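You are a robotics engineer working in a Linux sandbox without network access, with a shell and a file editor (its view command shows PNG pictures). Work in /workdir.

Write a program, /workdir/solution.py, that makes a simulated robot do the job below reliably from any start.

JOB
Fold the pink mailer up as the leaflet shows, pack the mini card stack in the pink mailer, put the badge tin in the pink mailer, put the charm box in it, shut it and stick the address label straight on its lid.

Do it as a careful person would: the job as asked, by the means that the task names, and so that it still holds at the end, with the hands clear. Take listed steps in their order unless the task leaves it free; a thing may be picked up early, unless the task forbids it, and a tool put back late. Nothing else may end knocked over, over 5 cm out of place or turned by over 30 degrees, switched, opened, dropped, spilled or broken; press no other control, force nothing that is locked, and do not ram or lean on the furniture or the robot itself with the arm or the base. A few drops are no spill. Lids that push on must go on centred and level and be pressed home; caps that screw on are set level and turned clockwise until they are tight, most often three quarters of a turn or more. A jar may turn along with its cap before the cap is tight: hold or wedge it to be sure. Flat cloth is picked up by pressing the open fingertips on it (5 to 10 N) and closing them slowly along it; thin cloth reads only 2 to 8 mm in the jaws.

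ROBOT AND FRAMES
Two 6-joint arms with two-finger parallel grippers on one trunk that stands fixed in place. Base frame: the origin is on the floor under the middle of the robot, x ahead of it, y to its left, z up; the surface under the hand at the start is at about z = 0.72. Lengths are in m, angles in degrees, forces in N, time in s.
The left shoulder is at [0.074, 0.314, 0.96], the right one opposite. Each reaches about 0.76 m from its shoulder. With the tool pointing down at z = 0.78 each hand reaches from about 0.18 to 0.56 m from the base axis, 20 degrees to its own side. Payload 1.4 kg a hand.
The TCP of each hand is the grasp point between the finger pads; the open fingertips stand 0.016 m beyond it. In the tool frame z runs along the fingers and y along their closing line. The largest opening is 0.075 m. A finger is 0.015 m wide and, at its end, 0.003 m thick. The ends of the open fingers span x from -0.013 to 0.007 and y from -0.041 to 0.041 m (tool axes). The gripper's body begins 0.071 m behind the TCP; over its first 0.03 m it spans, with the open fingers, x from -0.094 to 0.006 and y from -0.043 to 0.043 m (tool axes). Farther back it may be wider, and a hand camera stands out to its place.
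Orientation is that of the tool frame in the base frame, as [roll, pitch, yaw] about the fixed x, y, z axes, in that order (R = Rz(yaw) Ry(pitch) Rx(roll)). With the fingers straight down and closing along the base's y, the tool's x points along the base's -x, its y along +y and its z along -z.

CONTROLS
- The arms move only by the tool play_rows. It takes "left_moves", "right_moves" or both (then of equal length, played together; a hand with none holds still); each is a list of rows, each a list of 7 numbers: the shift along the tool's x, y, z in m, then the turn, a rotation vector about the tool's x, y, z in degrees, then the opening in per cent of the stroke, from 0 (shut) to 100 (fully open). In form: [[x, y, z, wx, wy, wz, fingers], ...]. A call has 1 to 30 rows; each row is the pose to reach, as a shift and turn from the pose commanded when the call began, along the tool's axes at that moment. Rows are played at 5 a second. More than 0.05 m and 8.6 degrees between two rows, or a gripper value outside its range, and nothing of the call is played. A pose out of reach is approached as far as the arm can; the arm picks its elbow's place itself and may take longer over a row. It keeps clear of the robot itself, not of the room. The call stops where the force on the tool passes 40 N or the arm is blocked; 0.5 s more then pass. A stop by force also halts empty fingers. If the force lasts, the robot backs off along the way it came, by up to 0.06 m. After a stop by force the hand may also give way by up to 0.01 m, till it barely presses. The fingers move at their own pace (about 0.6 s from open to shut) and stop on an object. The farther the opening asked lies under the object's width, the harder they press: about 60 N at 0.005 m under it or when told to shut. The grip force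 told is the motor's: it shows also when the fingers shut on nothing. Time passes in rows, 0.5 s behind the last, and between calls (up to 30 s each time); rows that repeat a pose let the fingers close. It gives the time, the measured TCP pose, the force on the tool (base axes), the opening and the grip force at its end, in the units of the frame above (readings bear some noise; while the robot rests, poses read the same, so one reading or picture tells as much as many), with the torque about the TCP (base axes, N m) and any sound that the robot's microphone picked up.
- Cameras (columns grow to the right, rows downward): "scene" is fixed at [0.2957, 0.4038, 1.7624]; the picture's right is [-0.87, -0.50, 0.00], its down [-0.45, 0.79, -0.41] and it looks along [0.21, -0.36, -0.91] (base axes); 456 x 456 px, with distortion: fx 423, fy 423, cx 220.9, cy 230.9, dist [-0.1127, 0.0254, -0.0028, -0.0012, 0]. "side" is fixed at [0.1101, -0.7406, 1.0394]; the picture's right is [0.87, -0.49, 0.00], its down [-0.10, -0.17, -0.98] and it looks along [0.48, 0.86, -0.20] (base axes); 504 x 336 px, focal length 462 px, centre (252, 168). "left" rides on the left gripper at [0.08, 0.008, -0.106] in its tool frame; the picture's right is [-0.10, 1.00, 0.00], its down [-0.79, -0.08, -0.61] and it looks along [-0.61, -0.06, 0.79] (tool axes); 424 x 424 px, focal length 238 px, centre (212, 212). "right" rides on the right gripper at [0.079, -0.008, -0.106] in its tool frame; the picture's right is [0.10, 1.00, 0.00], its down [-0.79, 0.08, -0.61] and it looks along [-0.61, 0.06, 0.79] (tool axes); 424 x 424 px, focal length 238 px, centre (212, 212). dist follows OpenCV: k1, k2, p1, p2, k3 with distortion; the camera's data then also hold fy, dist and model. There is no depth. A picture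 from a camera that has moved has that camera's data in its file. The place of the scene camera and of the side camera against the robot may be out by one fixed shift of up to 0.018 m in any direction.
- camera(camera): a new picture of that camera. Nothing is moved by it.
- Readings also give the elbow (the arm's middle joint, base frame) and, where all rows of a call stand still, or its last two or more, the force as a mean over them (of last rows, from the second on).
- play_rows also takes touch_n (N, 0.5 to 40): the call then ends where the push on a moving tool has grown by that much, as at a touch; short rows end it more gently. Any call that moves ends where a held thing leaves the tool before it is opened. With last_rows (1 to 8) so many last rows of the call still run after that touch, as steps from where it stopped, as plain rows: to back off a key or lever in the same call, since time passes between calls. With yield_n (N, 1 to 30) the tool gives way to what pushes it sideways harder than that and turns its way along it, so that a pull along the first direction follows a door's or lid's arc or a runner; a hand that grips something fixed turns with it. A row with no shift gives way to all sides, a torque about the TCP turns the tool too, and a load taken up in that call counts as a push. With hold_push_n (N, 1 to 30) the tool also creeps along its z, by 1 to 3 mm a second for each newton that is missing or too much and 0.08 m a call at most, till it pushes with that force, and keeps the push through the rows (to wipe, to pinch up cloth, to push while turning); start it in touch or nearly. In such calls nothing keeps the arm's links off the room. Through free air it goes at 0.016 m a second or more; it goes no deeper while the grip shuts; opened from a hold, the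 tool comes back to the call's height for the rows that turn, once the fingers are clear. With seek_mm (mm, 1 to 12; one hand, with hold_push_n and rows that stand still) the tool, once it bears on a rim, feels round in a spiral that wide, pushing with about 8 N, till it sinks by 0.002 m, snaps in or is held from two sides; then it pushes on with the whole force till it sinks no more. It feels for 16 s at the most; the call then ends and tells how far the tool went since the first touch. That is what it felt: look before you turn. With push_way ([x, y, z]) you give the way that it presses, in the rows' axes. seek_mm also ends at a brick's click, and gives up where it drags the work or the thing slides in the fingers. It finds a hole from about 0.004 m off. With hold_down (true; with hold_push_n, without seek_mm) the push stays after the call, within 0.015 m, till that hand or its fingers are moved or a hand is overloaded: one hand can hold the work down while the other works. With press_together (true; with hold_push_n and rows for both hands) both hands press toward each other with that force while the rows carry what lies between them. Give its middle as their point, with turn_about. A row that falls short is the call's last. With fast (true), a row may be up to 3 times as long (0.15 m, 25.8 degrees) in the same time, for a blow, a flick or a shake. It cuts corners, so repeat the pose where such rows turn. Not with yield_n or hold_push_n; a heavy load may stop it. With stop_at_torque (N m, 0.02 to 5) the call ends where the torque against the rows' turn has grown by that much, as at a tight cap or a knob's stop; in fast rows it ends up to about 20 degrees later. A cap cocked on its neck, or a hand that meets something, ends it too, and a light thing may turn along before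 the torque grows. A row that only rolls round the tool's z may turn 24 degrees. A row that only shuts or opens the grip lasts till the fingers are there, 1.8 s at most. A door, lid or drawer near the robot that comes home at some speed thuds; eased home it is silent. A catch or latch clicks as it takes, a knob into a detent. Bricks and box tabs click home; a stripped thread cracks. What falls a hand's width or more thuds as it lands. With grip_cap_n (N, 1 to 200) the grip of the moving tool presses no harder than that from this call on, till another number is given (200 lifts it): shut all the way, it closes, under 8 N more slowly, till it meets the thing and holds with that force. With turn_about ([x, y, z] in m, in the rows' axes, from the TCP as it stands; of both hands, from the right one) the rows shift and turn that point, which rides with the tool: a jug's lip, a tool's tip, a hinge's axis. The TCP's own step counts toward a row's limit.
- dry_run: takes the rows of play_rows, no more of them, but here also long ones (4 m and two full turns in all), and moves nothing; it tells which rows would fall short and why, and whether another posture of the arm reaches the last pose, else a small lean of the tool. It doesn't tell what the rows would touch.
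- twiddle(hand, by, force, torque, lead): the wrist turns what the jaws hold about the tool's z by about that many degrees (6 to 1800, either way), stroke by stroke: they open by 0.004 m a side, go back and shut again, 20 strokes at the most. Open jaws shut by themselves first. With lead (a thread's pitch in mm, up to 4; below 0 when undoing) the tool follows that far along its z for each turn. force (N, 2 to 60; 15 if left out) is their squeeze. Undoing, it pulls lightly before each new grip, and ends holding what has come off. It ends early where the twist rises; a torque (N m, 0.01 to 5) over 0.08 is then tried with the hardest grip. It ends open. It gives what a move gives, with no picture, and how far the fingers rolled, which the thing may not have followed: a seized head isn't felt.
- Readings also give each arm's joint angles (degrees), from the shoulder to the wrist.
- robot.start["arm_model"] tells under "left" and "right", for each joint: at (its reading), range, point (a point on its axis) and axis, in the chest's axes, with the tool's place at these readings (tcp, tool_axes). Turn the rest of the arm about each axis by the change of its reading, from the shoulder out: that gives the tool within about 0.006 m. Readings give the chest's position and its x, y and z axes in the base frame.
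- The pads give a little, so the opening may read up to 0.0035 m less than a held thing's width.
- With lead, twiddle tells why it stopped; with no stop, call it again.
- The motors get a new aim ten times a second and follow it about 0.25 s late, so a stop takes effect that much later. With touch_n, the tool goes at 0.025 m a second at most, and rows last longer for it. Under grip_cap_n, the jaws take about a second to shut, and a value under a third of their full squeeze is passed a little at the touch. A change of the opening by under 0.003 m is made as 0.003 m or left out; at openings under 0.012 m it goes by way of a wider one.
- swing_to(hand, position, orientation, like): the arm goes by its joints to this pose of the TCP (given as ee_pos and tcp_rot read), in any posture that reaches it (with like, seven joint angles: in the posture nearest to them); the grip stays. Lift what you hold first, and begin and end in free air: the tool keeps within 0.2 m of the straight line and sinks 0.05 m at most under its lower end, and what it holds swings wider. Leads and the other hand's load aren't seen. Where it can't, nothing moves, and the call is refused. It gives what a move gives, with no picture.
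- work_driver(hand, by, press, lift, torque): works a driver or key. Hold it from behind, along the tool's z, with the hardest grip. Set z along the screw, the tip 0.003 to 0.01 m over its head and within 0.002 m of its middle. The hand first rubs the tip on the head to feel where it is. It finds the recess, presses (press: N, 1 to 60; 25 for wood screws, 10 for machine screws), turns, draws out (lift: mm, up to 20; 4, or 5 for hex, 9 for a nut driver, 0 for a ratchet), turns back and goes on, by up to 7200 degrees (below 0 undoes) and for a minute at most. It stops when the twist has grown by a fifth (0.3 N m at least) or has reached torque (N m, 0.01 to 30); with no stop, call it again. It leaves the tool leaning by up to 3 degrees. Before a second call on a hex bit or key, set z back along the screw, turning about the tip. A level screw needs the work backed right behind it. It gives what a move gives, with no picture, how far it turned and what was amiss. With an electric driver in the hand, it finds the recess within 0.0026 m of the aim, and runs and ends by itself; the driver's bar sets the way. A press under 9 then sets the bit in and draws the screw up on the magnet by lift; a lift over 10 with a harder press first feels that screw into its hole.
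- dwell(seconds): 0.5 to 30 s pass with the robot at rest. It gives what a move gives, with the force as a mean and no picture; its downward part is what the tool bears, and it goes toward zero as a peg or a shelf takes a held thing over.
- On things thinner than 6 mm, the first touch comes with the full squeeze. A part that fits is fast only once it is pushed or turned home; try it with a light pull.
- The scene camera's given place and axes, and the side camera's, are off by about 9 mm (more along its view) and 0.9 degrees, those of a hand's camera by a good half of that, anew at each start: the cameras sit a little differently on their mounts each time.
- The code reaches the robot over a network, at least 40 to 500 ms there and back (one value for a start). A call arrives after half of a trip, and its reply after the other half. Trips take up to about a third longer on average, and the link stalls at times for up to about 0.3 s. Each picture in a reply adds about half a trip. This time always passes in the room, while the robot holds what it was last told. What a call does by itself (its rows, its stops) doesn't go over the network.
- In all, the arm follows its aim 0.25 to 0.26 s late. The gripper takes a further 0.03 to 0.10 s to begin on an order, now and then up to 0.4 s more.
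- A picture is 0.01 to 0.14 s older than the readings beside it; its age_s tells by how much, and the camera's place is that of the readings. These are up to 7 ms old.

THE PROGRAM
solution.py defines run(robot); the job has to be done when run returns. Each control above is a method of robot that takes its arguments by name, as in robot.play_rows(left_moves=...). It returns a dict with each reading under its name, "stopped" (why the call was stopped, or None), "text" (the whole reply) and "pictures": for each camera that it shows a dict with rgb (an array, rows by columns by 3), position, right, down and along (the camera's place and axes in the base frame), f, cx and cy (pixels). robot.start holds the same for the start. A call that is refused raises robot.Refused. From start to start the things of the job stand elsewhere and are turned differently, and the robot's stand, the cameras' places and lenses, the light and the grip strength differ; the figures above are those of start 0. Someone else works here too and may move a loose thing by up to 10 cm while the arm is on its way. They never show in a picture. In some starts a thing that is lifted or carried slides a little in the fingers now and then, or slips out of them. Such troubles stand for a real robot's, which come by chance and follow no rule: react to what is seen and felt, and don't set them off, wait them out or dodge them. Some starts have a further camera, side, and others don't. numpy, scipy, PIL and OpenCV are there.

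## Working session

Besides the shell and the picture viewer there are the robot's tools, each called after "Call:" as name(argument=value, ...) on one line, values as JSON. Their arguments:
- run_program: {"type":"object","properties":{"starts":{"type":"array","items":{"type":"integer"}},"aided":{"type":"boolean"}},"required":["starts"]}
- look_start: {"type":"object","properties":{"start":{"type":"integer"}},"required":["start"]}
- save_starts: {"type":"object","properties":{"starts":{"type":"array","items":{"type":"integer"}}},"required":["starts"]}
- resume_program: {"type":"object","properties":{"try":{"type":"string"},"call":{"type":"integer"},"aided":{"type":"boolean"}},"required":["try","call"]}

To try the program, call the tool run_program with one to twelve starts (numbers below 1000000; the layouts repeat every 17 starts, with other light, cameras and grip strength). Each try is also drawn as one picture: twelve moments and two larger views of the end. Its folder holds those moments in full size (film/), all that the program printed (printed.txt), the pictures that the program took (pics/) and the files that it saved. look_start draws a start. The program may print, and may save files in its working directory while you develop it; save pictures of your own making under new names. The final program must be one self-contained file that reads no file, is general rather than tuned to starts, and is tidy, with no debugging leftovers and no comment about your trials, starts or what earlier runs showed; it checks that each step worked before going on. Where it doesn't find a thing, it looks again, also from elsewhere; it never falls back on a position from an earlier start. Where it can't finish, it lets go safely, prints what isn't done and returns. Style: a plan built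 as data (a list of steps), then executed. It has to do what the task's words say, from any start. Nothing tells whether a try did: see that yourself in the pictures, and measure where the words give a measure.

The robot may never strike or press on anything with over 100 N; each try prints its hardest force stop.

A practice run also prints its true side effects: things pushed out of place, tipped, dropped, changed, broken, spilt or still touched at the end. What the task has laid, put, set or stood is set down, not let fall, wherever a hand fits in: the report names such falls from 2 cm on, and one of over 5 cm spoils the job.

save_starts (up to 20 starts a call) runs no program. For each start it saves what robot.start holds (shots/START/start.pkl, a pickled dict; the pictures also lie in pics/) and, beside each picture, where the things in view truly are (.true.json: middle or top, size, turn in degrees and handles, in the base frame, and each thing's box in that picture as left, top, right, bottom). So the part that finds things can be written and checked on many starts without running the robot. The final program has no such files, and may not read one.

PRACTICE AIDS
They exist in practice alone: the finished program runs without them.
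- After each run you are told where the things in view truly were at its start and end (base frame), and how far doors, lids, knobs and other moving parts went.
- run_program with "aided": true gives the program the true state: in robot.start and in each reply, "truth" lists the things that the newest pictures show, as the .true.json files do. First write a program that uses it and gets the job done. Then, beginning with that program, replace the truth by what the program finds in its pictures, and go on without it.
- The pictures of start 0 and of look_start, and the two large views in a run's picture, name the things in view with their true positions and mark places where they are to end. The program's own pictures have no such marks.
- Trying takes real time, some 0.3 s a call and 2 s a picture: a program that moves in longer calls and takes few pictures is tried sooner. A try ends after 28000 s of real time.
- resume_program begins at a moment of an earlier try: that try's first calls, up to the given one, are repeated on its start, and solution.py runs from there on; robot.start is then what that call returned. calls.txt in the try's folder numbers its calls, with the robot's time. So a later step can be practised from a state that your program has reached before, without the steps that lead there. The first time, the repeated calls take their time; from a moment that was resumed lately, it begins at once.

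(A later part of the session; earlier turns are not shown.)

```bash
cd /workdir; sed -n 108,157p src/b_arm.py; sed -n 1,42p src/c_cell.py; cat src/g_pack.py
```

```text
        weight = weight - self.torques(f, apply(f[6], FINGERTIP), force)
        return JOINT_SAG * weight + JOINT_PLAY * np.tanh(weight / 100)

    def mounting(self):
        return self.foot @ pose_of(self.errors[6:12]) @ inv(self.foot)

    def true_lens(self):
        return shift(*self.errors[12:15]) @ self.lens @ pose_of(np.r_[0, 0, 0, self.errors[15:]])

    def true_links(self, joints, force=FREE):
        return [self.mounting() @ f for f in self.links(joints + self.errors[:6] + self.sag(joints, force))]

    def solve(self, pose):
        """Motor angles that truly bring the tool to these poses, and their room to the limits."""
        joints, room = self.inverse(inv(self.mounting()) @ pose)
        joints = joints - self.errors[:6] - self.sag(joints)
        return joints, np.minimum(room, np.minimum(joints - JOINT_RANGE[0], JOINT_RANGE[1] - joints).min(-1))

    @property
    def pose(self):
        return self.true_links(self.joints, self.force)[-1]

    @property
    def target(self):
        return self.true_links(self.aim)[-1]

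    def balls(self, links, opening):
        centres, radii = gripper_balls(opening, self.side)
        parts = [apply(links[6], centres)] + [apply(links[i], balls[:, :3]) for i, balls in ARM_BALLS.items()]
        return np.concatenate(parts + [apply(links[6], self.burden[None, :3])], -2), np.r_[radii, ARM_RADII, self.burden[3]]

    def strained(self, joints, force):
        """The motors' aim that makes the soft joints stand at these angles and push with this force."""
        if not np.any(force):
            return joints
        frames = self.links(joints)
        bend = self.torques(frames, apply(frames[6], FINGERTIP), force) / JOINT_STIFFNESS
        return joints + bend + self.sag(joints) - self.sag(joints, force)

    def lag(self, joints, force):
        """How far the tool stays behind its command while it pushes with this force."""
        return np.linalg.norm((self.links(self.strained(joints, force))[-1] - self.links(joints)[-1])[..., :3, 3], axis=-1)

    def compensated(self, joints, force):
        """The pose to command for these angles and this force, with a lead for the joints' friction."""
        force = force * MOST_LAG / max(self.lag(joints, force), MOST_LAG)
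        self.drift = np.clip(self.drift + (joints - self.aim) / 0.15, -1, 1)
        self.aim, self.force = joints, force
        aim = self.strained(joints, force) + JOINT_FRICTION * self.drift
        return self.links(np.clip(aim, JOINT_RANGE[0] + 0.5, JOINT_RANGE[1] - 0.5))[-1]
# ---------------------------------------------------------------- moving

Stage = namedtuple("Stage", "poses opening mailer touches cost force other", defaults=((), 0.0, FREE, None))
ALONE = ()
ATTITUDES = np.concatenate([attitude(*grid(range(0, 360, 20), np.arange(count) * 360 / count, [lean]))
                            for lean, count in ((0, 1), (12, 6), (24, 12), (36, 16), (48, 18), (60, 22), (70, 24), (80, 24))])
UP = vec(0, 0, 1)
PARK = {s: shift(270, s * 520, 950) @ attitude(s * 20) for s in SIDE}


def pick(stage, index):
    """A stage reduced to some of its variants."""
    return stage._replace(**{field: np.asarray(getattr(stage, field))[index] for field, depth in (("poses", 2), ("cost", 0), ("force", 1))
                             if np.ndim(getattr(stage, field)) > depth})


def picks(stages, indices):
    return [pick(stage, index) for stage, index in zip(stages, indices)]


def ways_of(stages):
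    return [Way(stage.poses, stage.opening, stage.force) for stage in stages]


def placed(attitudes, point, tool_point=FINGERTIP):
    """Tool poses with these attitudes that put a point of the tool at a point of the room."""
    poses = np.array(attitudes)
    poses[..., :3, 3] = point - poses[..., :3, :3] @ tool_point
    return poses


def apart(points, centres, radii):
    """How far each point lies from the nearest of some balls."""
    squares = (points ** 2).sum(-1)[..., None] + (centres ** 2).sum(-1) - 2 * points @ centres.T
    return (np.sqrt(np.abs(squares)) - radii).min(-1)


class Cell:
    """The robot and what is known of the things round it."""

    def __init__(self, robot):
        self.robot = robot
# ---------------------------------------------------------------- packing

SLACK = 7.0


def carrying(cell, side, *legs):
    """Work of several legs, with free travel between them, in which a hand keeps the same grip on a thing."""
    legs = [[stage._replace(other=ALONE) for stage in leg] for leg in legs]
    cost = sum(cell.rate_alike(side, leg)[1] for leg in legs)
    if not np.isfinite(cost).any():
        raise Trouble(f"no clear way for the {SIDE[side]} hand")
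    return Work(cost.min(), side, [[pick(stage, cost.argmin()) for stage in leg] for leg in legs], None, cell.mailer)


def in_mailer(cell, point):
    return (np.abs(apply(inv(cell.mailer.pose), point)[:2]) < (HALF_DEPTH, WING_HINGE)).all()


def pile(cell):
    """The pose of an item set on what lies in the middle of the mailer already, in the mailer's frame."""
    tops = [pose[2, 3] + MAT_TOP + ITEM_HEIGHT for pose in cell.packed.values() if np.linalg.norm(pose[:2, 3]) < 60]
    return flat_pose(7, 0, 90, max(tops + [CARD]) - MAT_TOP)


def fetching(cell, name, lengthwise):
    """Stages that take an item by two sides, and stages that set it on the pile in the mailer, leaning away from the lid."""
    width, disc = THINGS[name].size[0 if lengthwise else 1], not THINGS[name].ranges[2]
    yaw, nod, cant, fin = grid(range(90 * lengthwise, 360, 30 if disc else 180), range(0, 64, 7), range(-12, 13, 3), (90, -90))
    opening, cost = min(width + 20, OPEN), ((nod - 14) / 14) ** 2 + (cant / 2.5) ** 2 + 8 * lengthwise
    take = skimming(turn(0, cant) @ attitude(0, 0, nod), (MAT_TOP + 3) * UP, 0, opening)
    take = cell.places[name] @ turn(2, yaw) @ shift(z=-0.4 * np.abs(cant)) @ take
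    lay = skimming(turn(1, -7) @ attitude(fin, fin, np.minimum(nod, 42)), (MAT_TOP + 5) * UP, 0, width)
    lay = cell.mailer.pose @ shift(*pile(cell)[:3, 3]) @ lay
    over = shift(z=WALL_HEIGHT + 22 - MAT_TOP - pile(cell)[2, 3] + np.maximum(nod - 42, 0)) @ shift(*-6 * cell.mailer.pose[:3, 0]) @ lay
    yielding = cell.mailer.folded({"front wall": 84, "lid": min(cell.mailer.angles["lid"], 0) - 5, "tuck flap": min(cell.mailer.angles["tuck flap"], 0) - 10})
    return ([Stage(shift(z=height) @ take @ shift(z=-back), opening, cell.mailer, (name, "mat"), cost)
             for height, back in ((15, 40), (0, 0), (12, 0), (30, 55))],
            [Stage(poses, width + SLACK, yielding, ("front wall", "back wall", "lid", "base"))
             for poses in (shift(*-25 * cell.mailer.pose[:3, 0] + 10 * UP) @ over, over, lay)])


def plan_packing(cell, side, name):
    length, width = THINGS[name].size[:2]
    work = easiest(lambda lengthwise: carrying(cell, side, *fetching(cell, name, lengthwise)), (False, True)[:1 + (width < length < OPEN - 10)])
    if work is None:
        raise Trouble(f"the {SIDE[side]} hand cannot get at the {name}")
    return work


def spot(cell, side, name):
    """Find a thing anew: with a hand's camera or, failing that, with the scene camera and the arms out of the way."""
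    picture = photograph(cell, side)
    pose = locate(picture, THINGS[name], cell.places[name], (120, 120, THINGS[name].ranges[2]))
    cell.found(picture, name, pose)
    if pose is not None:
        return note_place(cell, name, pose)
    seek(cell, [name])


def approach(cell, side, name):
    """Bring a hand over an item, going by its own camera; gives the stages that take it and those that lay it down."""
    for _ in range(4):
        expected, (take, lay) = cell.places[name], plan_packing(cell, side, name).stages
        cell.travel(side, take[0].poses, take[0].opening)
        spot(cell, side, name)
        if remoteness(expected, cell.places[name]) < 25:
            if not np.allclose(cell.arms[side].target, take[0].poses, atol=3):
                cell.travel(side, take[0].poses, take[0].opening)
            return [stage._replace(poses=cell.places[name] @ inv(expected) @ stage.poses) for stage in take], lay
    raise Trouble(f"the {name} does not stay where it was seen")


def pack(cell, name):
    side = arranged(cell, lambda side: plan_packing(cell, side, name), (LEFT, RIGHT)).side
    cell.park(-side)
    take, lay = approach(cell, side, name)
    arm, planned = cell.arms[side], lay[0].mailer

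    def check_grip():
        if abs(arm.width + SLACK - lay[0].opening) > 6:
            raise Trouble(f"the {name} is not in the fingers")

    rows = cell.track(side, [Way(shift(z=8) @ take[1].poses @ shift(z=-16))], 10)
    cell.play({side: rows + cell.track(side, ways_of(take[1:2]), 4, rows)})
    cell.trace("at", side, SIDE[side])
    cell.move(side, Way(None, 0), rest=6, grip_cap_n=18)
    cell.trace("grip", side, SIDE[side])
    check_grip()
    cell.move(side, *[Way(stage.poses) for stage in take[2:]], pace=12)
    cell.blocks.pop(name)
    cell.carried = side, take
    arm.burden = np.r_[FINGERTIP - (0, 0, 6), THINGS[name].size[0] / 2]
    cell.travel(side, lay[0].poses, pace=9)
    check_grip()
    look(cell, side)
    lay = following(cell, lay, planned)
    rows = cell.track(side, [Way(lay[1].poses), Way(shift(z=12) @ lay[2].poses)], 8)
    cell.play({side: rows + cell.track(side, [Way(lay[2].poses)], 4, rows)})
    cell.trace("down", side, SIDE[side])
    check_grip()
    cell.move(side, Way(None, lay[0].opening), rest=2, grip_cap_n=200)
    arm.burden, cell.carried = EMPTY, None
    cell.follow(side, lay[1::-1], pace=10)
    cell.move(side, Way(None, OPEN))
    picture = photograph(cell, side)
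    pose = locate(picture, THINGS[name], cell.mailer.pose @ pile(cell), (50, 70, THINGS[name].ranges[2]))
    cell.found(picture, name, pose)
    if pose is None or not in_mailer(cell, pose[:3, 3]):
        raise Trouble(f"the {name} is not seen in the mailer")
    cell.packed[name] = inv(cell.mailer.pose) @ pose


def find_item(cell, name):
    """Find an item after a mishap: it may lie in the mailer already."""
    pose = locate(photograph(cell), THINGS[name], cell.mailer.pose @ pile(cell), (40, 70, THINGS[name].ranges[2]))
    if pose is not None and in_mailer(cell, pose[:3, 3]):
        cell.packed[name] = inv(cell.mailer.pose) @ pose
        cell.blocks.pop(name, None)
    else:
        seek(cell, [name])


# ---------------------------------------------------------------- shutting

def gripping_lid(mailer, side):
    """A stage in which the fingers reach down over the tuck flap and grip the lid."""
    along, tilt, flip = grid(side * vec(0, 25, 50), range(-24, 25, 8), (1, -1))
    return Stage(gripping(mailer.frames()["lid"], LID_DEPTH - 9, along, tilt, flip), 40, mailer, ("lid", "tuck flap"),
                 (tilt / 16) ** 2 + (along / 25) ** 2, FREE, ALONE)


def follow_braced(cell, side, stages, pace, backed=None):
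    """Follow stages while the other hand, which grips the work or stands behind it, pushes back as hard."""
    arm, other = cell.arms[side], cell.arms[-side]
    rows = cell.track(side, ways_of(stages), pace)
    levers = apply(arm.true_links(np.array([joints for joints, _, _ in rows]))[-1], FINGERTIP) - apply(other.target, FINGERTIP)
    back = cell.mailer.pose[:3, 0]
    cell.play({side: rows, -side: [(other.aim, other.grip, wrench(-force[:3], lever) if backed is None else wrench(-back * max(force[:3] @ back, 0)))
                                   for (_, _, force), lever in zip(rows, levers)]})


def fold_wing(cell, side, top=172, seconds=10):
    wing = f"{SIDE[side]} lid wing"
    work = begin(cell, arranged(cell, lambda side: plan_work(cell, side, turning_in(cell.mailer, side, wing, (38, -side * 52), top), 2,
                                                             gripping_lid(cell.mailer, -side)), [side]))
    cell.follow(side, work[:2], pace=9)
    cell.trace("in", side, SIDE[side])
    follow_braced(cell, side, work[2:] + [work[-1]._replace(force=1.3 * work[-1].force)], 9)
    back, rest = eased(cell, work, wing, seconds)
    cell.trace("held", side, "scene")
    follow_braced(cell, side, back, 12)
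    cell.mailer = cell.mailer.folded({wing: rest})
    lift_off(cell, side)
    lift_off(cell, -side, 40, 85)
    review(cell, side, span(wing, 0, 120))


def creasing(mailer, side, top):
    """Stages in which the fingers grip the tuck flap from its side and turn it down, leaning the lid back."""
    flap = "tuck flap"
    out, tilt, flip = grid((24, 34), range(20, 111, 10), (1, -1))

    def stage(angle, opening=0.0):
        state = mailer.folded({flap: angle, "lid": mailer.angles["lid"] - 22 * angle / top})
        return Stage(gripping(state.frames()[flap], out, side * 58, side * tilt, flip), opening, state, (flap, f"{SIDE[side]} lid wing"),
                     ((tilt - 60) / 40) ** 2)

    around = stage(mailer.angles[flap], 34)
    return [around._replace(poses=around.poses @ shift(z=-55)), around] + [stage(angle) for angle in np.linspace(mailer.angles[flap], top, 9)]


def crease_tuck(cell, top=110, seconds=6):
    planned = arranged(cell, lambda side: plan_work(cell, side, creasing(cell.mailer, side, top), 10, gripping_front(cell.mailer, side, 6)), (RIGHT, LEFT))
    side, work = planned.side, begin(cell, planned)
    cell.follow(side, work[:2], pace=7)
    cell.trace("at", side, SIDE[side])
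    cell.move(side, Way(None, 0), rest=1, grip_cap_n=200)
    cell.follow(side, work[2:], pace=9)
    cell.trace("turn", side, "scene")
    back, rest = eased(cell, work[2:], "tuck flap", seconds)
    cell.follow(side, back[:-1], pace=12)
    cell.mailer = cell.mailer.folded({"tuck flap": rest})
    lift_off(cell, side, 34)
    lift_off(cell, -side, 34)
    review(cell, side, span("lid", -20, 20), span("tuck flap", 0, 90))


def shutting(mailer, side):
    """Stages that pinch the tuck flap toward the lid, swing both down until the flap is behind the front wall, and press the lid home."""
    flap, nods = "tuck flap", range(-45, 46, 5)
    ajar, bent, along = mailer.angles["lid"], mailer.angles[flap], side * 10

    def pinch(lid, tuck, out, slack, wall=90):
        lid, tuck = max(lid, ajar), max(tuck, bent)
        state, lean = mailer.folded({"back wall": wall, "lid": lid, flap: tuck}), np.clip(lid - 22, 0, 34)
        frames, point = state.frames(), state.point(flap, out, along, -CARD / 2)
        width = (apply(inv(frames["lid"]), point)[2] + CARD / 2) / cos(lid - lean)
        stage = straddling(state, point, 180, -lean, min(width + slack, OPEN), (flap, "lid", "front wall"), nods)
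        across = resistance(flap, tuck, bent) / out
        moment = resistance("lid", lid, ajar) - across * (out + LID_DEPTH * cos(tuck))
        if slack < 0:
            drive = frames["lid"][:3, 2] * moment / (LID_DEPTH + out * cos(tuck) - width * sin(lid - lean))
        else:
            drive = frames[flap][:3, 0] * moment / LID_DEPTH / sin(tuck)
        return stage._replace(force=wrench(across * frames[flap][:3, 2] + drive))

    def press(lid, tuck, lean, opening, force):
        state = mailer.folded({"back wall": 90, "lid": lid, flap: tuck})
        stage = straddling(state, state.point("lid", LID_DEPTH - 36, along, -CARD / 2), 180, -lean, opening, (flap, "lid", "front wall"), nods, -1)
        return stage._replace(force=wrench(force * state.frames()["lid"][:3, 2]))

    stages = [pinch(*values) for values in ((ajar, bent, 28, OPEN, mailer.angles["back wall"]), (ajar + 4, bent + 12, 32, OPEN), (ajar + 7, 86, 34, OPEN),
                                            (ajar + 11, 108, 35, OPEN), (16, 114, 37, 6), (28, 116, 37, -2), (40, 116, 37, -5), (50, 116, 37, -5),
                                            (58, 116, 37, -5), (66, 112, 37, -4))]
    stages += [press(*values) for values in ((74, 100, 26, 45, 2), (80, 95, 16, 56, 2.5), (86, 92, 8, 70, 3), (91, 90, 5, OPEN, 4), (92, 90, 5, OPEN, 8))]
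    clear = shift(*-14 * mailer.frames()[flap][:3, 2]) @ stages[0].poses
    return [Stage(shift(z=height) @ clear, OPEN, mailer, (flap,)) for height in (40, 0)] + stages


def backing(mailer, side):
    """A stage in which the shut fingers stand behind the middle of the back wall."""
    stages = [pushing(mailer, side, "back wall", (out, side * along), mailer.angles["back wall"]) for out, along in ((46, 8), (50, 26))]
    return stages[0]._replace(poses=np.concatenate([stage.poses for stage in stages]), cost=np.r_[stages[0].cost, stages[1].cost + 10], other=ALONE)


LID_IN_DOUBT = [{"lid": 90, "tuck flap": 90}] + [{"lid": lid, "tuck flap": tuck} for lid in range(-8, 90, 4) for tuck in range(40, 111, 20)]


def shut_lid(cell):
    planned = arranged(cell, lambda side: plan_work(cell, side, shutting(cell.mailer, side), 16, backing(cell.mailer, -side)), (RIGHT, LEFT))
    side, work = planned.side, begin(cell, planned)
    for a, b in ((0, 3), (3, 5), (5, 7), (7, 9), (9, 11), (11, 14), (14, 17)):
        follow_braced(cell, side, work[a:b], 7, vec(1, 1, 0))
        cell.trace("shut", side, "scene")
        cell.trace("back", -side)
    cell.wait(2)
    cell.mailer = work[-1].mailer
    lift_off(cell, -side)
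    lift_off(cell, side)
    review(cell, side, LID_IN_DOUBT)
```

```bash
cd /workdir; cat src/h_label.py src/k_plan.py src/x_dev.py src/e_things.py
```

```text
# ---------------------------------------------------------------- labelling

LABEL = "address label"
LABEL_GRIP = shift(14 - LABEL_LENGTH / 2)
BARE_LABEL = Thing([Face(("white", "paper"), *rim(oblong(LABEL_LENGTH, LABEL_WIDTH), 0))], (0, 0, 0), 0, None)


def examine(cell, side, name, distance=200):
    """Bring a hand's camera over a thing and find its place there."""
    for _ in range(3):
        expected, centre = cell.places[name], apply(cell.places[name], vec(0, 0, THINGS[name].size[2]))
        cell.travel(side, overlooking(cell, side, centre, (distance, distance + 40)), OPEN)
        spot(cell, side, name)
        if remoteness(expected, cell.places[name]) < 45:
            return
    raise Trouble(f"the {name} does not stay where it was seen")


def label_place(mailer):
    """Where the leaflet shows the label on the lid."""
    return mailer.frames()["lid"] @ shift(HALF_DEPTH, -19, -CARD / 2) @ turn(1, 180)


def labelling(cell):
    """Stages that take the label by the end that stands out from the feeder and draw it off, and stages that lay it on the lid."""
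    yaw, pitch, fin = grid(range(-40, 41, 10), range(25, 56, 5), (90, -90))
    grips = LABEL_GRIP @ turn(2, yaw) @ attitude(fin, 0, 90 - pitch) @ shift(*-FINGERTIP)
    cost, label = (yaw / 8) ** 2 + ((pitch - 30) / 8) ** 2, cell.places[LABEL] @ shift(z=FEEDER_TOP)
    lid = label_place(cell.mailer)
    return ([Stage(label @ motion @ grips @ shift(z=-back), opening, cell.mailer, touches, cost)
             for motion, back, opening, touches in ((shift(z=5), 45, 36, ()), (shift(), 0, 36, (LABEL,)), (shift(), 0, 0, (LABEL,)),
                                                    (shift(-10, 0, 12), 0, 0, (LABEL,)), (shift(-15, 0, 70), 0, 0, ()))],
            [Stage(lid @ motion @ grips, opening, cell.mailer, ("lid",))
             for motion, opening in ((shift(-3, 0, 75), 0), (shift(-3, 0, 4), 0), (shift(-3, 0, 7), 8), (shift(-20, 0, 7), 8), (shift(-24, 0, 45), 8))])


def dabbing(mailer, spots, force):
    """A stage in which the shut fingers press on the label at one of some spots, given in its frame."""
    attitudes = flat_pose(0, 0, heading_of(mailer.pose), 0) @ ATTITUDES[-ATTITUDES[:, 2, 2] > cos(50)]
    down = np.concatenate([skimming(attitudes, apply(label_place(mailer), vec(*spot, 0))) for spot in spots])
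    return Stage(down, 0, mailer, ("lid",), 8 * (1 + down[:, 2, 2]), wrench(-force * UP), ALONE)


def plan_labelling(cell, side):
    work = carrying(cell, side, *labelling(cell))
    pin = holding(cell, -side, dabbing(cell.mailer, [(24, 0)], 4), work.stages[1])
    return work._replace(effort=work.effort + cell.effort, pin=pin)


def lay_label(cell):
    side = arranged(cell, lambda side: plan_labelling(cell, side), (RIGHT, LEFT)).side
    arm = cell.arms[side]
    cell.park(-side)
    examine(cell, side, LABEL)
    work = plan_labelling(cell, side)
    take, lay = work.stages
    cell.travel(side, take[0].poses, take[0].opening)
    cell.follow(side, take[1:2], pace=6)
    cell.move(side, Way(None, 0), rest=3, grip_cap_n=10)
    cell.follow(side, take[3:4], pace=3)
    cell.follow(side, take[4:], pace=8)
    cell.trace("peeled", side, "scene")
    cell.carried = side, [take[0], take[1], take[3], take[4]]
    gripped = inv(take[2].poses) @ cell.places[LABEL] @ shift(z=FEEDER_TOP) @ LABEL_GRIP
    pitch = np.degrees(np.arcsin(abs(gripped[2, 2])))
    nominal = gripped @ turn(1, pitch + 4) @ inv(LABEL_GRIP)
    arm.burden = np.r_[nominal[:3, 3], 44]
    cell.travel(side, lay[0].poses, pace=8)
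    arm.burden = EMPTY
    cell.travel(-side, standoff(cell.mailer, work.pin), 0)
    picture = look(cell, -side)
    *lay, pin = following(cell, lay + [work.pin], work.mailer)
    if not cell.mock:
        held = locate(picture, BARE_LABEL, arm.pose @ nominal, (25, 25, 30))
        say("   label in hand", picture.rating, held is not None and six_of(inv(arm.pose @ nominal) @ held))
        if held is None:
            raise Trouble("the label is not in the fingers")
        lay = [stage._replace(poses=stage.poses @ nominal @ inv(held) @ arm.pose) for stage in lay]
    cell.move(side, Way(shift(z=50) @ lay[1].poses), pace=8)
    cell.follow(side, lay[1:2], pace=4)
    cell.trace("laid", side, SIDE[-side])
    rows = cell.track(-side, [Way(shift(z=8) @ pin.poses)], 12)
    cell.play({-side: rows + cell.track(-side, [Way(pin.poses), Way(None, None, pin.force)], 4, rows)})
    cell.trace("pinned", -side, SIDE[-side])
    cell.carried = None
    cell.follow(side, lay[2:3], rest=2, grip_cap_n=200)
    cell.follow(side, lay[3:], pace=5)
    cell.trace("let go", side, SIDE[-side])
    lift_off(cell, -side)


def dabbing_all(mailer):
    dabs = [dabbing(mailer, [spot], 4) for spot in ((0, 0), (-28, 0), (-28, 18), (28, 18), (28, -18), (-28, -18))]
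    return [dabs[0]._replace(poses=shift(z=50) @ dabs[0].poses, force=FREE)] + [
        dab._replace(poses=shift(z=height) @ dab.poses, force=share * dab.force) for dab in dabs for height, share in ((14, 0), (4, 0), (0, 1), (14, 0))]


def press_label(cell):
    planned = arranged(cell, lambda side: plan_work(cell, side, dabbing_all(cell.mailer), 24), (LEFT, RIGHT))
    side, work = planned.side, begin(cell, planned)
    cell.follow(side, work, pace=6)
    lift_off(cell, side)
    for hand in SIDE:
        cell.park(hand)
    picture = look(cell)
    if not cell.mock:
        pose = locate(picture, BARE_LABEL, label_place(cell.mailer), (30, 30, 30))
        say("   label on lid", picture.rating, pose is not None and six_of(inv(label_place(cell.mailer)) @ pose))
        if pose is None:
            raise Trouble("the label is not seen on the lid")
# ---------------------------------------------------------------- the plan

Step = namedtuple("Step", "name action arguments done doubts needs", defaults=((), None, (), ()))
ATTEMPTS = 4


def folded(hinge, least):
    return lambda cell: cell.mailer.angles[hinge] >= least


def folding(name, action, arguments, hinge, least, needs=()):
    """A step that is done when a hinge is folded far enough."""
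    return Step(name, action, arguments, folded(hinge, least), [span(hinge, 0, least + (20 if hinge in ("front wall", "back wall") and least > 60 else 30))], needs)


def make_plan():
    """The job as a list of steps. After a mishap the steps that one `needs` are checked again, and repeated where they have come undone."""
    loosen_wing = folding("loosen the left wing", pry, ("left lid wing", (LEFT, RIGHT), (-58,), 17, 7, 13), "left lid wing", 14)
    raise_back = folding("raise the back wall", raise_back_wall, (LEFT,), "back wall", 40, [loosen_wing])
    raise_front = folding("raise the front wall", swing_front_wall, (100, 4), "front wall", 38)
    ears = {side: [folding(f"fold the {SIDE[side]} {END[end]} ear in", fold_ear, (side, end), f"{SIDE[side]} {END[end]} ear", 72) for end in END]
            for side in SIDE}
    plan = [Step("find everything", find_everything),
            Step("slide the blank into reach", bring_to, (ASKEW,)),
            folding("loosen the front wall", pry, ("front wall", (RIGHT, LEFT), (-25, 25, -50, 50), 17, 13, 20, 35), "front wall", 14),
            loosen_wing,
            raise_back,
            folding("crease the back wall", carry_over, (BACK, 141, (3, 8, 12), 30), "back wall", 72, [raise_back]),
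            raise_front,
            folding("crease the front wall", carry_over, (FRONT, 138, (3,), 15), "front wall", 68, [raise_front]),
            *ears[RIGHT],
            Step("turn the mailer square", bring_to, (SQUARE,)),
            *ears[LEFT]]
    for side, name in SIDE.items():
        rise = folding(f"raise the {name} outer wall", raise_side, (side,), f"{name} outer wall", 25, ears[side])
        plan += [rise, Step(f"roll the {name} inner wall in", roll_in, (side,), partial(doubled, side), walls_in_doubt(side), [*ears[side], rise])]
    plan += [Step(f"pack the {name}", pack, (name,), lambda cell, name=name: name in cell.packed) for name in ITEMS]
    plan += [folding(f"fold the {name} wing in", fold_wing, (side,), f"{name} lid wing", 85) for side, name in SIDE.items()]
    crease = folding("crease the tuck flap", crease_tuck, (), "tuck flap", 40)
    return plan + [crease,
                   Step("shut the lid", shut_lid, (), folded("lid", 82), [LID_IN_DOUBT], [crease]),
                   Step("lay the label on the lid", lay_label),
                   Step("press the label on", press_label)]


def put_back(cell):
    """Set a thing that a hand still carries down where it took it."""
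    side, (above, taken, *lifted) = cell.carried
    cell.carried = None
    cell.travel(side, lifted[-1].poses, pace=8)
    cell.move(side, *[Way(stage.poses) for stage in lifted[-2::-1] + [taken]], pace=5)
    cell.move(side, Way(None, above.opening), rest=2, grip_cap_n=200)
    cell.follow(side, [above])


def let_go(cell):
    """Free both hands without dropping anything, and take them out of the way."""
    carrier = cell.carried and cell.carried[0]
    for side, arm in sorted(cell.arms.items(), key=lambda pair: -pair[1].target[2, 3]):
        at_mailer = side != carrier and cell.mailer and cell.mailer.distance(apply(arm.pose, FINGERTIP)) < 30
        if at_mailer or arm.target[2, 3] < TABLE + 60:
            with suppress(Trouble):
                lift_off(cell, side, side != carrier and arm.width > 1 and min(arm.width + 22, OPEN), 70)
    if carrier:
        with suppress(Trouble):
            put_back(cell)
    for side in (*SIDE, *SIDE):
        cell.arms[side].burden = EMPTY
        with suppress(Trouble):
            cell.park(side)


def take_stock(cell, step):
    """After a mishap, see how things stand."""
    if step.action is find_everything:
        return
    doubts = [paths for each in (*step.needs, step) for paths in each.doubts]
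    with suppress(Trouble):
        look(cell, None, step.doubts, 30.0)
    with suppress(Trouble):
        review(cell, LEFT if cell.mailer.pose[1, 3] > 0 else RIGHT, *doubts)
    if step.action is pack:
        with suppress(Trouble):
            for side in SIDE:
                cell.park(side)
            find_item(cell, *step.arguments)


def perform(cell, step):
    step.action(cell, *step.arguments)
    if step.done and not step.done(cell):
        raise Trouble("it has not come out as it should")


def execute(cell, plan):
    """Work through a plan; gives the steps that could not be done."""
    todo, mishaps = list(plan), Counter()
    while todo:
        step = todo[0]
        cell.attempt = mishaps[step.name]
        try:
            perform(cell, step)
            todo.pop(0)
        except (Trouble, cell.robot.Refused) as trouble:
            print(f"Trouble as I tried to {step.name}: {trouble}")
            mishaps[step.name] += 1
            let_go(cell)
            if mishaps[step.name] == ATTEMPTS:
                break
            take_stock(cell, step)
            todo[:1] = [] if step.done and step.done(cell) else [need for need in step.needs if not (need.done and need.done(cell))] + [step]
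    return todo


def run(robot):
    cell = Cell(robot)
    undone = execute(cell, make_plan())
    let_go(cell)
    print("Not done: " + ", ".join(dict.fromkeys(step.name for step in undone)) if undone else "The mailer is packed, shut and labelled.")
# ---- development only
import os, pickle, sys, time
np.set_printoptions(precision=1, suppress=True, linewidth=200)
OUT=open('out.txt','w')
def say(*a): print(*a,file=OUT); OUT.flush()
START=int(os.getcwd().split('start')[-1]) if 'start' in os.getcwd() else 0
CAL={6:{LEFT:[.2,.3,.3,2.9,-.1,1.8,17.6,2.9,-5,-.3,-.9,-.1],RIGHT:[-.9,.2,0,.9,-2,-2.8,3.9,2.9,-3.4,.1,-.8,-.2]}}
short=lambda n:''.join(w[0] for w in n.split())
LONG={short(n):n for n in PANELS}
def ang(**a): return {LONG[k]:v for k,v in a.items()}
KEEP=None
class Dev(Cell):
    told=0; odd=0; n=0; t=0; G=np.eye(4); step=None
    def __init__(s,robot):
        s.mock=type(robot).__name__=='Sim'; s.truth={}
        if s.mock: globals().update(JOINT_SAG=np.zeros(6),JOINT_PLAY=np.zeros(6))
        if robot.start['time_s']>1 and not s.mock:
            import glob
            for f in sorted(glob.glob(f'/workdir/runs/*_start{START}/ck_*.pkl'),reverse=True):
                d=pickle.load(open(f,'rb'))
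                if abs(d['t']-robot.start['time_s'])<.01: break
            else: raise SystemExit('no checkpoint')
            blank=pickle.load(open(f'/workdir/shots/{START%17}/start.pkl','rb')); Cell.__init__(s,type('R',(),{'start':blank})); s.robot=robot
            arms=d.pop('arms'); m=d.pop('mailer'); s.blocks={k:Block(*v) for k,v in d.pop('blocks').items()}; s.__dict__.update(d); s.mailer=Mailer(*m); say('resumed',f,s.step)
            for k in SIDE: s.arms[k].__dict__.update(arms[k])
        else: Cell.__init__(s,robot)
        s.note(robot.start)
    def checkpoint(s,step):
        s.step=step
        if s.mock: return
        s.wait(.5); d={k:v for k,v in s.__dict__.items() if k not in('robot',)}
        d.update(arms={k:a.__dict__ for k,a in s.arms.items()},mailer=(s.mailer.pose,s.mailer.angles),blocks={k:(b.pose,b.size) for k,b in s.blocks.items()})
        pickle.dump(d,open(f'ck_{s.n:04d}.pkl','wb')); say(f'CHECKPOINT #{s.n} t{s.t:.0f} {step}')
    def looked(s,p,m,a,doubts):
        t=s.true_mailer(); d=six_of(inv(t.pose)@m.pose)
        say(f'   look #{s.n} {len(a)} {a.mean() if len(a) else 0:.2f} d{d} moved{six_of(inv(s.mailer.pose)@m.pose)[[0,1,5]]} ±{doubts["pose"]:.1f} '+' '.join(f"{short(n)}={m.angles[n]:.0f}±{v:.0f}({t.angles[n]:.0f})" for n,v in doubts.items() if n!='pose' and(v>1.5 or abs(m.angles[n]-t.angles[n])>2 or abs(m.angles[n]-s.mailer.angles[n])>2)))
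        im=p.rgb.copy(); im[p.hidden>0]=im[p.hidden>0]*.8+(0,0,30); im=cv2.resize(im.astype('uint8'),None,fx=1.5,fy=1.5,interpolation=cv2.INTER_CUBIC)[...,::-1].copy()
        e=visible_edges(p,m); o,c=edge_offsets(p,e,3)
        for q,oo,cc in zip(e.pixels,o,c): cv2.circle(im,tuple(int(v) for v in ((q+.5)*1.5-.5)*8),9,(0,160,0) if cc>.4 and abs(oo)<1.5 else (0,255,255) if cc>.4 else (0,0,255),-1,cv2.LINE_AA,3)
        cv2.imwrite(f'look_{s.n:04d}.jpg',im); pickle.dump(dict(rgb=p.rgb.astype('uint8'),hidden=np.packbits(p.hidden>0),pose=p.pose,focal=p.focal,centre=p.centre,distortion=p.distortion,guess=(s.mailer.pose,s.mailer.angles),found=(m.pose,m.angles),true=(t.pose,t.angles)),open(f'look_{s.n:04d}.pkl','wb'))
    def note(s,r):
        s.fresh=set()
        for t in r.get('truth') or []: n=t['name'].replace('pink mailer ',''); s.truth[n]=t; s.fresh.add(n)
        s.t=r.get('time_s',s.t)
    def call(s,c,**k):
        r=Cell.call(s,c,**k); s.n+=1; s.note(r)
        if TEXT: say('TEXT',s.n,[k for k in r if not k.startswith(('left_','right_'))],[l for l in r['text'].split('\n') if not l.startswith(('left_','right_','chest','time_s'))])
        odd=[l[:140] for l in r.get('text','').split('\n') if l and not l.startswith(('left_','right_','chest','time_s','left joints','right joints','stopped','Pictures','truth')) and 'out of reach' not in l]
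        if odd and c!='camera' and (s.odd<6 or any(w in r['text'] for w in('click','thud','sound','crack','hear'))): s.odd+=1; say('   SOUND #%d'%s.n,odd)
        if r.get('stopped') or any('out of reach' in k for k in r): say('   STOP #%d'%s.n,r.get('stopped'),[r[k] for k in r if 'out of reach' in k])
        return r
    def true_mailer(s):
        m=s.truth['pink mailer']; return Mailer(s.G@flat_pose(1000*m['centre'][0],1000*m['centre'][1],m['yaw']+90),{n:t['now'] for n,t in s.truth.items() if n in PANELS})
    def cheat(s,*cams):
        for c in cams: s.call('camera',camera=c)
        s.mailer=s.true_mailer()
    def show(s,tag,side=None,cam=None,pt=FINGERTIP):
        if cam: s.call('camera',camera=cam)
        m=s.truth['pink mailer']; o=f'#{s.n} t{s.t:.0f} {tag}'
        if side:
            a=s.arms[side]; B=inv(s.mailer.pose); o+=f' tip{apply(B@a.pose,pt)} err{apply(B@a.pose,pt)-apply(B@a.target,pt)} F{B[:3,:3]@a.load} w{a.width:.1f} lag {np.linalg.norm(six_of(inv(a.reading)@a.command).reshape(2,3),axis=1).round()}'
        say(o,'|',np.array(m['centre'])*1000,round(m['yaw']+90,1),m['tilt'],' '.join(f"{short(n)}{'' if n in s.fresh else '~'}={t['now']:.{0 if abs(t['now'])>9 else 1}f}" for n,t in s.truth.items() if 'now' in t and abs(t['now'])>.45))
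    def thread(s,side,stages,alike=0): return s.planned(Cell.thread,side,stages,alike)
    def route(s,side,goal,opening):
        t=time.time(); r=Cell.route(s,side,goal,opening)
        if VERBOSE and time.time()-t>1.5: say(f'   route {SIDE[side]} {time.time()-t:.1f}s',len(r))
        return r
    def planned(s,f,side,stages,*a):
        t=time.time()
        try: r=f(s,side,stages,*a)
        except Trouble:
            say('   NO WAY',SIDE[side],np.r_[s.mailer.pose[:2,3],heading_of(s.mailer.pose)].round())
            for j,st in enumerate(stages if VERBOSE>1 and not s.told else []):
                s.told=1
                q,room=s.arms[side].solve(st.poses); k=(room>1)&np.isfinite(st.cost)
                if not k.any(): say('    ',j,'unreachable',room.max().round(1)); continue
                M=s.margins(side,q[k],pick(st,k)); w=np.min(list(M.values()),0); i=w.argmax(); say('    ',j,'reach',k.sum(),'free',(w>-12).sum(),{n:round(v[i]) for n,v in M.items() if v[i]<0})
            raise
        if VERBOSE:
            w={}; rooms=[]; A=[]
            for j,st in enumerate(picks(stages,r)):
                q,room=s.arms[side].solve(st.poses); rooms.append(room)
                for n,v in s.margins(side,q,st).items():
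                    if v<w.get(n,(-1,))[0]: w[n]=(round(float(v)),j)
                R=(inv(flat_pose(0,0,heading_of(s.mailer.pose)))@st.poses)[:3,:3] if s.mailer else st.poses; tw,ln=atan(R[1,2],R[0,2]),np.degrees(np.arccos(np.clip(-R[2,2],-1,1))); U=inv(attitude(0,tw,ln))[:3,:3]@R
                a=f'{wrap(-atan(U[1,0],U[0,0])):.0f}/{tw:.0f}/{ln:.0f}'
                if VERBOSE>2: say('     ',j,q.round(0),room.round(0),a)
                if not A or A[-1]!=a: A.append(a)
            say(f'   {f.__name__} {SIDE[side]} {time.time()-t:.1f}s room {min(rooms):.0f} effort {s.effort:.0f}',w,' '.join(A if VERBOSE>1 else A[:1]+A[1:][-1:]))
        return r
    def observe(s,tag='',*a,**k):
        if not s.mock: s.call('camera',camera='scene')
        guess=s.mailer; true=s.true_mailer()
        s.mailer=Mailer(true.pose,{**(guess.angles if guess else {}),**{n:a for n,a in true.angles.items() if n in s.fresh}}); s.show(tag)
    def trace(s,tag,side=None,cam=None,pt=FINGERTIP):
        if VERBOSE: s.show(tag,side,None if s.mock else cam,pt)
real_look=look
def look(c,side=None,choices=(),moved=14.0):
    if c.mock and not CALIBRATE: c.cheat(); return None
    try: d=real_look(c,side,choices,moved)
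    except Trouble:
        if not RESCUE: raise
        say('   LOOK FAILED'); d=photograph(c,side)
    if RESCUE:
        t=c.true_mailer(); e=six_of(inv(t.pose)@c.mailer.pose); bad={n:a for n,a in t.angles.items() if n in c.fresh and abs(a-c.mailer.angles[n])>8}
        if bad: say('   RESCUE',{short(n):(round(c.mailer.angles[n]),a) for n,a in bad.items()}); c.mailer=c.mailer.folded(bad)
        if np.abs(e).max()>7: say('   RESCUE',e); c.mailer=c.mailer.folded({},t.pose)
    return d
real_locate=locate
def locate(p,thing,near,ranges):
    c=CELL
    if not c.mock: return real_locate(p,thing,near,ranges)
    name=[n for n in THINGS if THINGS[n] is thing][0]; t=c.truth[name]; p.rating=1; h=heading_of(near)
    return flat_pose(1000*t['centre'][0],1000*t['centre'][1],h+wrap(t['yaw']+90*(name==LABEL)-h,180)*(ranges[2]>0),near[2,3])
def found(s,p,name,pose):
    t=s.truth.get(name); say(f'   found #{s.n}',name,round(p.rating,2),pose is not None and t and np.r_[(inv(s.G)@pose)[:2,3]-1000*np.array(t['centre'][:2]),wrap(heading_of(inv(s.G)@pose)-t['yaw']-90*(name=='address label'),180)])
def things(s):
    B=inv(s.true_mailer().pose)@s.G
    say('   things',*[f"{short(n)}{apply(B,1000*np.array(t['centre'])).round()} {wrap(t['yaw']+heading_of(B),180):.0f}/{t['tilt']:.0f}" for n,t in s.truth.items() if n in ITEMS+(LABEL,)])
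Dev.found=found; Dev.things=things
real_find=find_everything
def find_everything(s):
    if s.mock and not CALIBRATE:
        s.cheat()
        for k in SIDE: s.park(k)
        for n,(P,) in pickle.load(open('/workdir/dev/places.pkl','rb'))[s.robot.layout].items(): note_place(s,n,P)
        s.robot.set(**SET); s.wait(.5); s.cheat(); s.station=SQUARE if FROM>11 else ASKEW; return
    real_find(s); s.G=s.mailer.pose@inv(s.true_mailer().pose)
    for n in THINGS:
        t=s.truth.get(n); P=s.places.get(n)
        if t: say('   ',n,np.r_[(inv(s.G)@P)[:2,3]-1000*np.array(t['centre'][:2]),wrap(heading_of(P)-t['yaw']-90*(n=='address label'),180)])
    say('G',six_of(inv(s.true_mailer().pose)@s.G@s.true_mailer().pose))
real_perform=perform
def perform(c,step):
    say('>>',step.name,'[%.0f min, cpu %.0f s]'%((time.time()-T0)/60,time.process_time())); t=time.time()
    if time.time()-T0>LIMIT*60: raise TimeoutError('time')
    try: real_perform(c,step)
    except (Trouble,c.robot.Refused) as e: say('   TROUBLE',e); c.show('then'); raise
    c.show('done'); step.action in (pack,lay_label,press_label,shut_lid) and c.things(); c.checkpoint(step.name)
T0=time.time(); LIMIT=92; TRIES=3; RESCUE=1; VERBOSE=1; TEXT=0; CALIBRATE=0; FROM=1; TO=99; SET={}
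def run(robot):
    import traceback
    global CELL,ATTEMPTS
    CELL=c=Dev(robot); ATTEMPTS=TRIES
    try:
        variant(c); plan=make_plan(); names=[s.name for s in plan]
        undone=execute(c,plan[names.index(c.step)+1:TO] if c.step else plan[:1]+plan[FROM:TO])
        while undone and not c.mock and names.index(undone[0].name)>=names.index('roll the left inner wall in') and undone[1:]:
            say('SKIP',undone[0].name); undone=execute(c,undone[1:])
        let_go(c); c.mock or c.call('camera',camera='scene'); c.show('END'); say('UNDONE',len(undone),undone and undone[0].name)
    except Exception: say(''.join(traceback.format_exc().splitlines(True)[-7:]))
# ---------------------------------------------------------------- seeing the other things

Face = namedtuple("Face", "colours points outward sides", defaults=((1, -1),))
Thing = namedtuple("Thing", "faces size centre ranges")


def rim(corners, height, closed=True):
    """Points along an outline that runs anticlockwise, and their outward directions."""
    corners = np.array(corners, float)
    lines = list(zip(corners, np.roll(corners, -1, 0)))[:len(corners) - 1 + closed]
    gap = sum(np.linalg.norm(b - a) for a, b in lines) / 36
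    spots = [(*(a + (b - a) * (k + 0.5) / n), height, *(unit(b - a)[::-1] * (1, -1)), 0)
             for a, b in lines for n in [max(round(np.linalg.norm(b - a) / gap), 1)] for k in range(n)]
    return np.split(np.array(spots), 2, axis=1)


def oblong(length, width, x=0.0):
    return [(x + a * length / 2, b * width / 2) for a, b in ((-1, -1), (1, -1), (1, 1), (-1, 1))]


def disc(diameter):
    return [(cos(angle) * diameter / 2, sin(angle) * diameter / 2) for angle in range(0, 360, 15)]


MAT_TOP, FEEDER_TOP, ITEM_HEIGHT = 6.0, 75.0, 16.0
LABEL_LENGTH, LABEL_WIDTH = 78.0, 54.0
ANYWHERE = (330, 650, 90)
THINGS = {
    "mat": Thing([Face(("blue",), *rim(oblong(280, 180), MAT_TOP))], (280, 180, MAT_TOP), 0, ANYWHERE),
    "address label": Thing([Face(("white", "paper"), *rim(oblong(LABEL_LENGTH, LABEL_WIDTH), FEEDER_TOP)),
                            Face(("slate",), *rim([(-8, -59), (104, -59), (104, 59), (-8, 59)], FEEDER_TOP, False), (1, 0))],
                           (144, 118, FEEDER_TOP), 32, ANYWHERE),
    "leaflet": Thing([Face(("paper", "white", "red"), *rim([(50, 210), (0, 210), (0, -210), (50, -210)], 4, False), (1, 0)),
                      Face(("wood",), *rim([(0, 210), (0, -210)], 4, False), (-1, 1))], (160, 420, 300), 80, (220, 400, 25)),
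    "table's edge": Thing([Face(("wood", "pink", "blue"), *rim([(0, 300), (0, -300)], 0, False))], (0, 0, 0), 0, (330, 0, 15)),
    "mini card stack": Thing([Face(("white", "paper", "teal"), *rim(oblong(85, 54), MAT_TOP + 11))],
                             (85, 54, MAT_TOP + ITEM_HEIGHT), 0, (220, 220, 90)),
    "badge tin": Thing([Face(("yellow",), *rim(disc(42), MAT_TOP + ITEM_HEIGHT))], (52, 52, MAT_TOP + ITEM_HEIGHT), 0, (220, 220, 0)),
    "charm box": Thing([Face(("purple", "lilac"), *rim(oblong(62, 42), MAT_TOP + 9))], (62, 42, MAT_TOP + ITEM_HEIGHT), 0, (220, 220, 90))}
ITEMS = ("mini card stack", "badge tin", "charm box")


def likeness(picture, colours):
    """How surely each pixel has one of these colours rather than another one that there is to see."""
    apart = np.log(cv2.GaussianBlur(picture.rgb, (0, 0), 0.5) / picture.cast + 8)[..., None, :] - np.log(np.add(list(COLOURS.values()), 8))
    light = apart.mean(-1)
    squares = ((apart - light[..., None]) ** 2).sum(-1) / 0.12 ** 2 + (light / 0.35) ** 2
    odds = np.exp(squares.min(-1, keepdims=True) - squares)
    return np.where(picture.covered, 0.3, odds @ np.isin(list(COLOURS), colours) / odds.sum(-1)).astype(np.float32)


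def locate(picture, thing, near, ranges):
    """Where a picture shows a thing, within ranges of x, y and heading from a pose; None if it is not made out there."""
    images = [likeness(picture, face.colours) for face in thing.faces]
    radius = max(np.linalg.norm(thing.faces[0].points[:, :2], axis=1))
    pixel = np.linalg.norm(picture.eye - near[:3, 3]) / picture.focal[0]
    steps = np.geomspace(min(radius / 4, 16), pixel / 5, 5)

    def template(step):
        depth = np.clip(step, 1.6 * pixel, None) + 1.5
        return [(image, np.concatenate([face.points - depth * face.outward, face.points + depth * face.outward]),
                 np.repeat(face.sides, len(face.points)) / len(face.points)) for image, face in zip(images, thing.faces)]

    pose = scan(picture, near, ranges, steps, radius, template)
    picture.rating = min(picture.at(image, picture.project(apply(pose, points))) @ weights for image, points, weights in template(pixel))
    return pose if picture.rating > 0.4 else None


def note_place(cell, name, pose):
    thing = THINGS[name]
    if name in ITEMS and "mat" in cell.blocks:
        on_mat = cell.blocks["mat"].distance(vec(*pose[:2, 3], TABLE + 1)) < 0
        pose = flat_pose(*pose[:2, 3], heading_of(pose), TABLE - MAT_TOP * (not on_mat))
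    cell.places[name] = pose
    if thing.size[2]:
        cell.blocks[name] = Block(pose @ shift(thing.centre, 0, thing.size[2] / 2), thing.size)


def survey(cell, picture, names):
    """Find things in a picture of the whole table; tells which of them it does not show."""
    missing = []
    for name in names:
        thing, middle = THINGS[name], flat_pose({"leaflet": 740, "table's edge": 150}.get(name, 450), 0, 0)
        areas = [(middle, thing.ranges)]
        if name in ITEMS:
            areas = [(cell.places.get("mat", middle), thing.ranges), (middle @ shift(y=150), (250, 420, thing.ranges[2]))]
        pose = next((pose for area in areas for pose in [locate(picture, thing, *area)] if pose is not None), None)
        if pose is None:
            missing.append(name)
        else:
            note_place(cell, name, pose)
    return missing


def seek(cell, names):
    """Find things on the table, from as many places as it takes."""
    for picture in overviews(cell):
        names = survey(cell, picture, names)
        if not names:
            return
    raise Trouble(f"the {names[0]} is not seen")


def find_everything(cell):
    seek(cell, list(THINGS))
    calibrate(cell)
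    seek(cell, list(THINGS))
```

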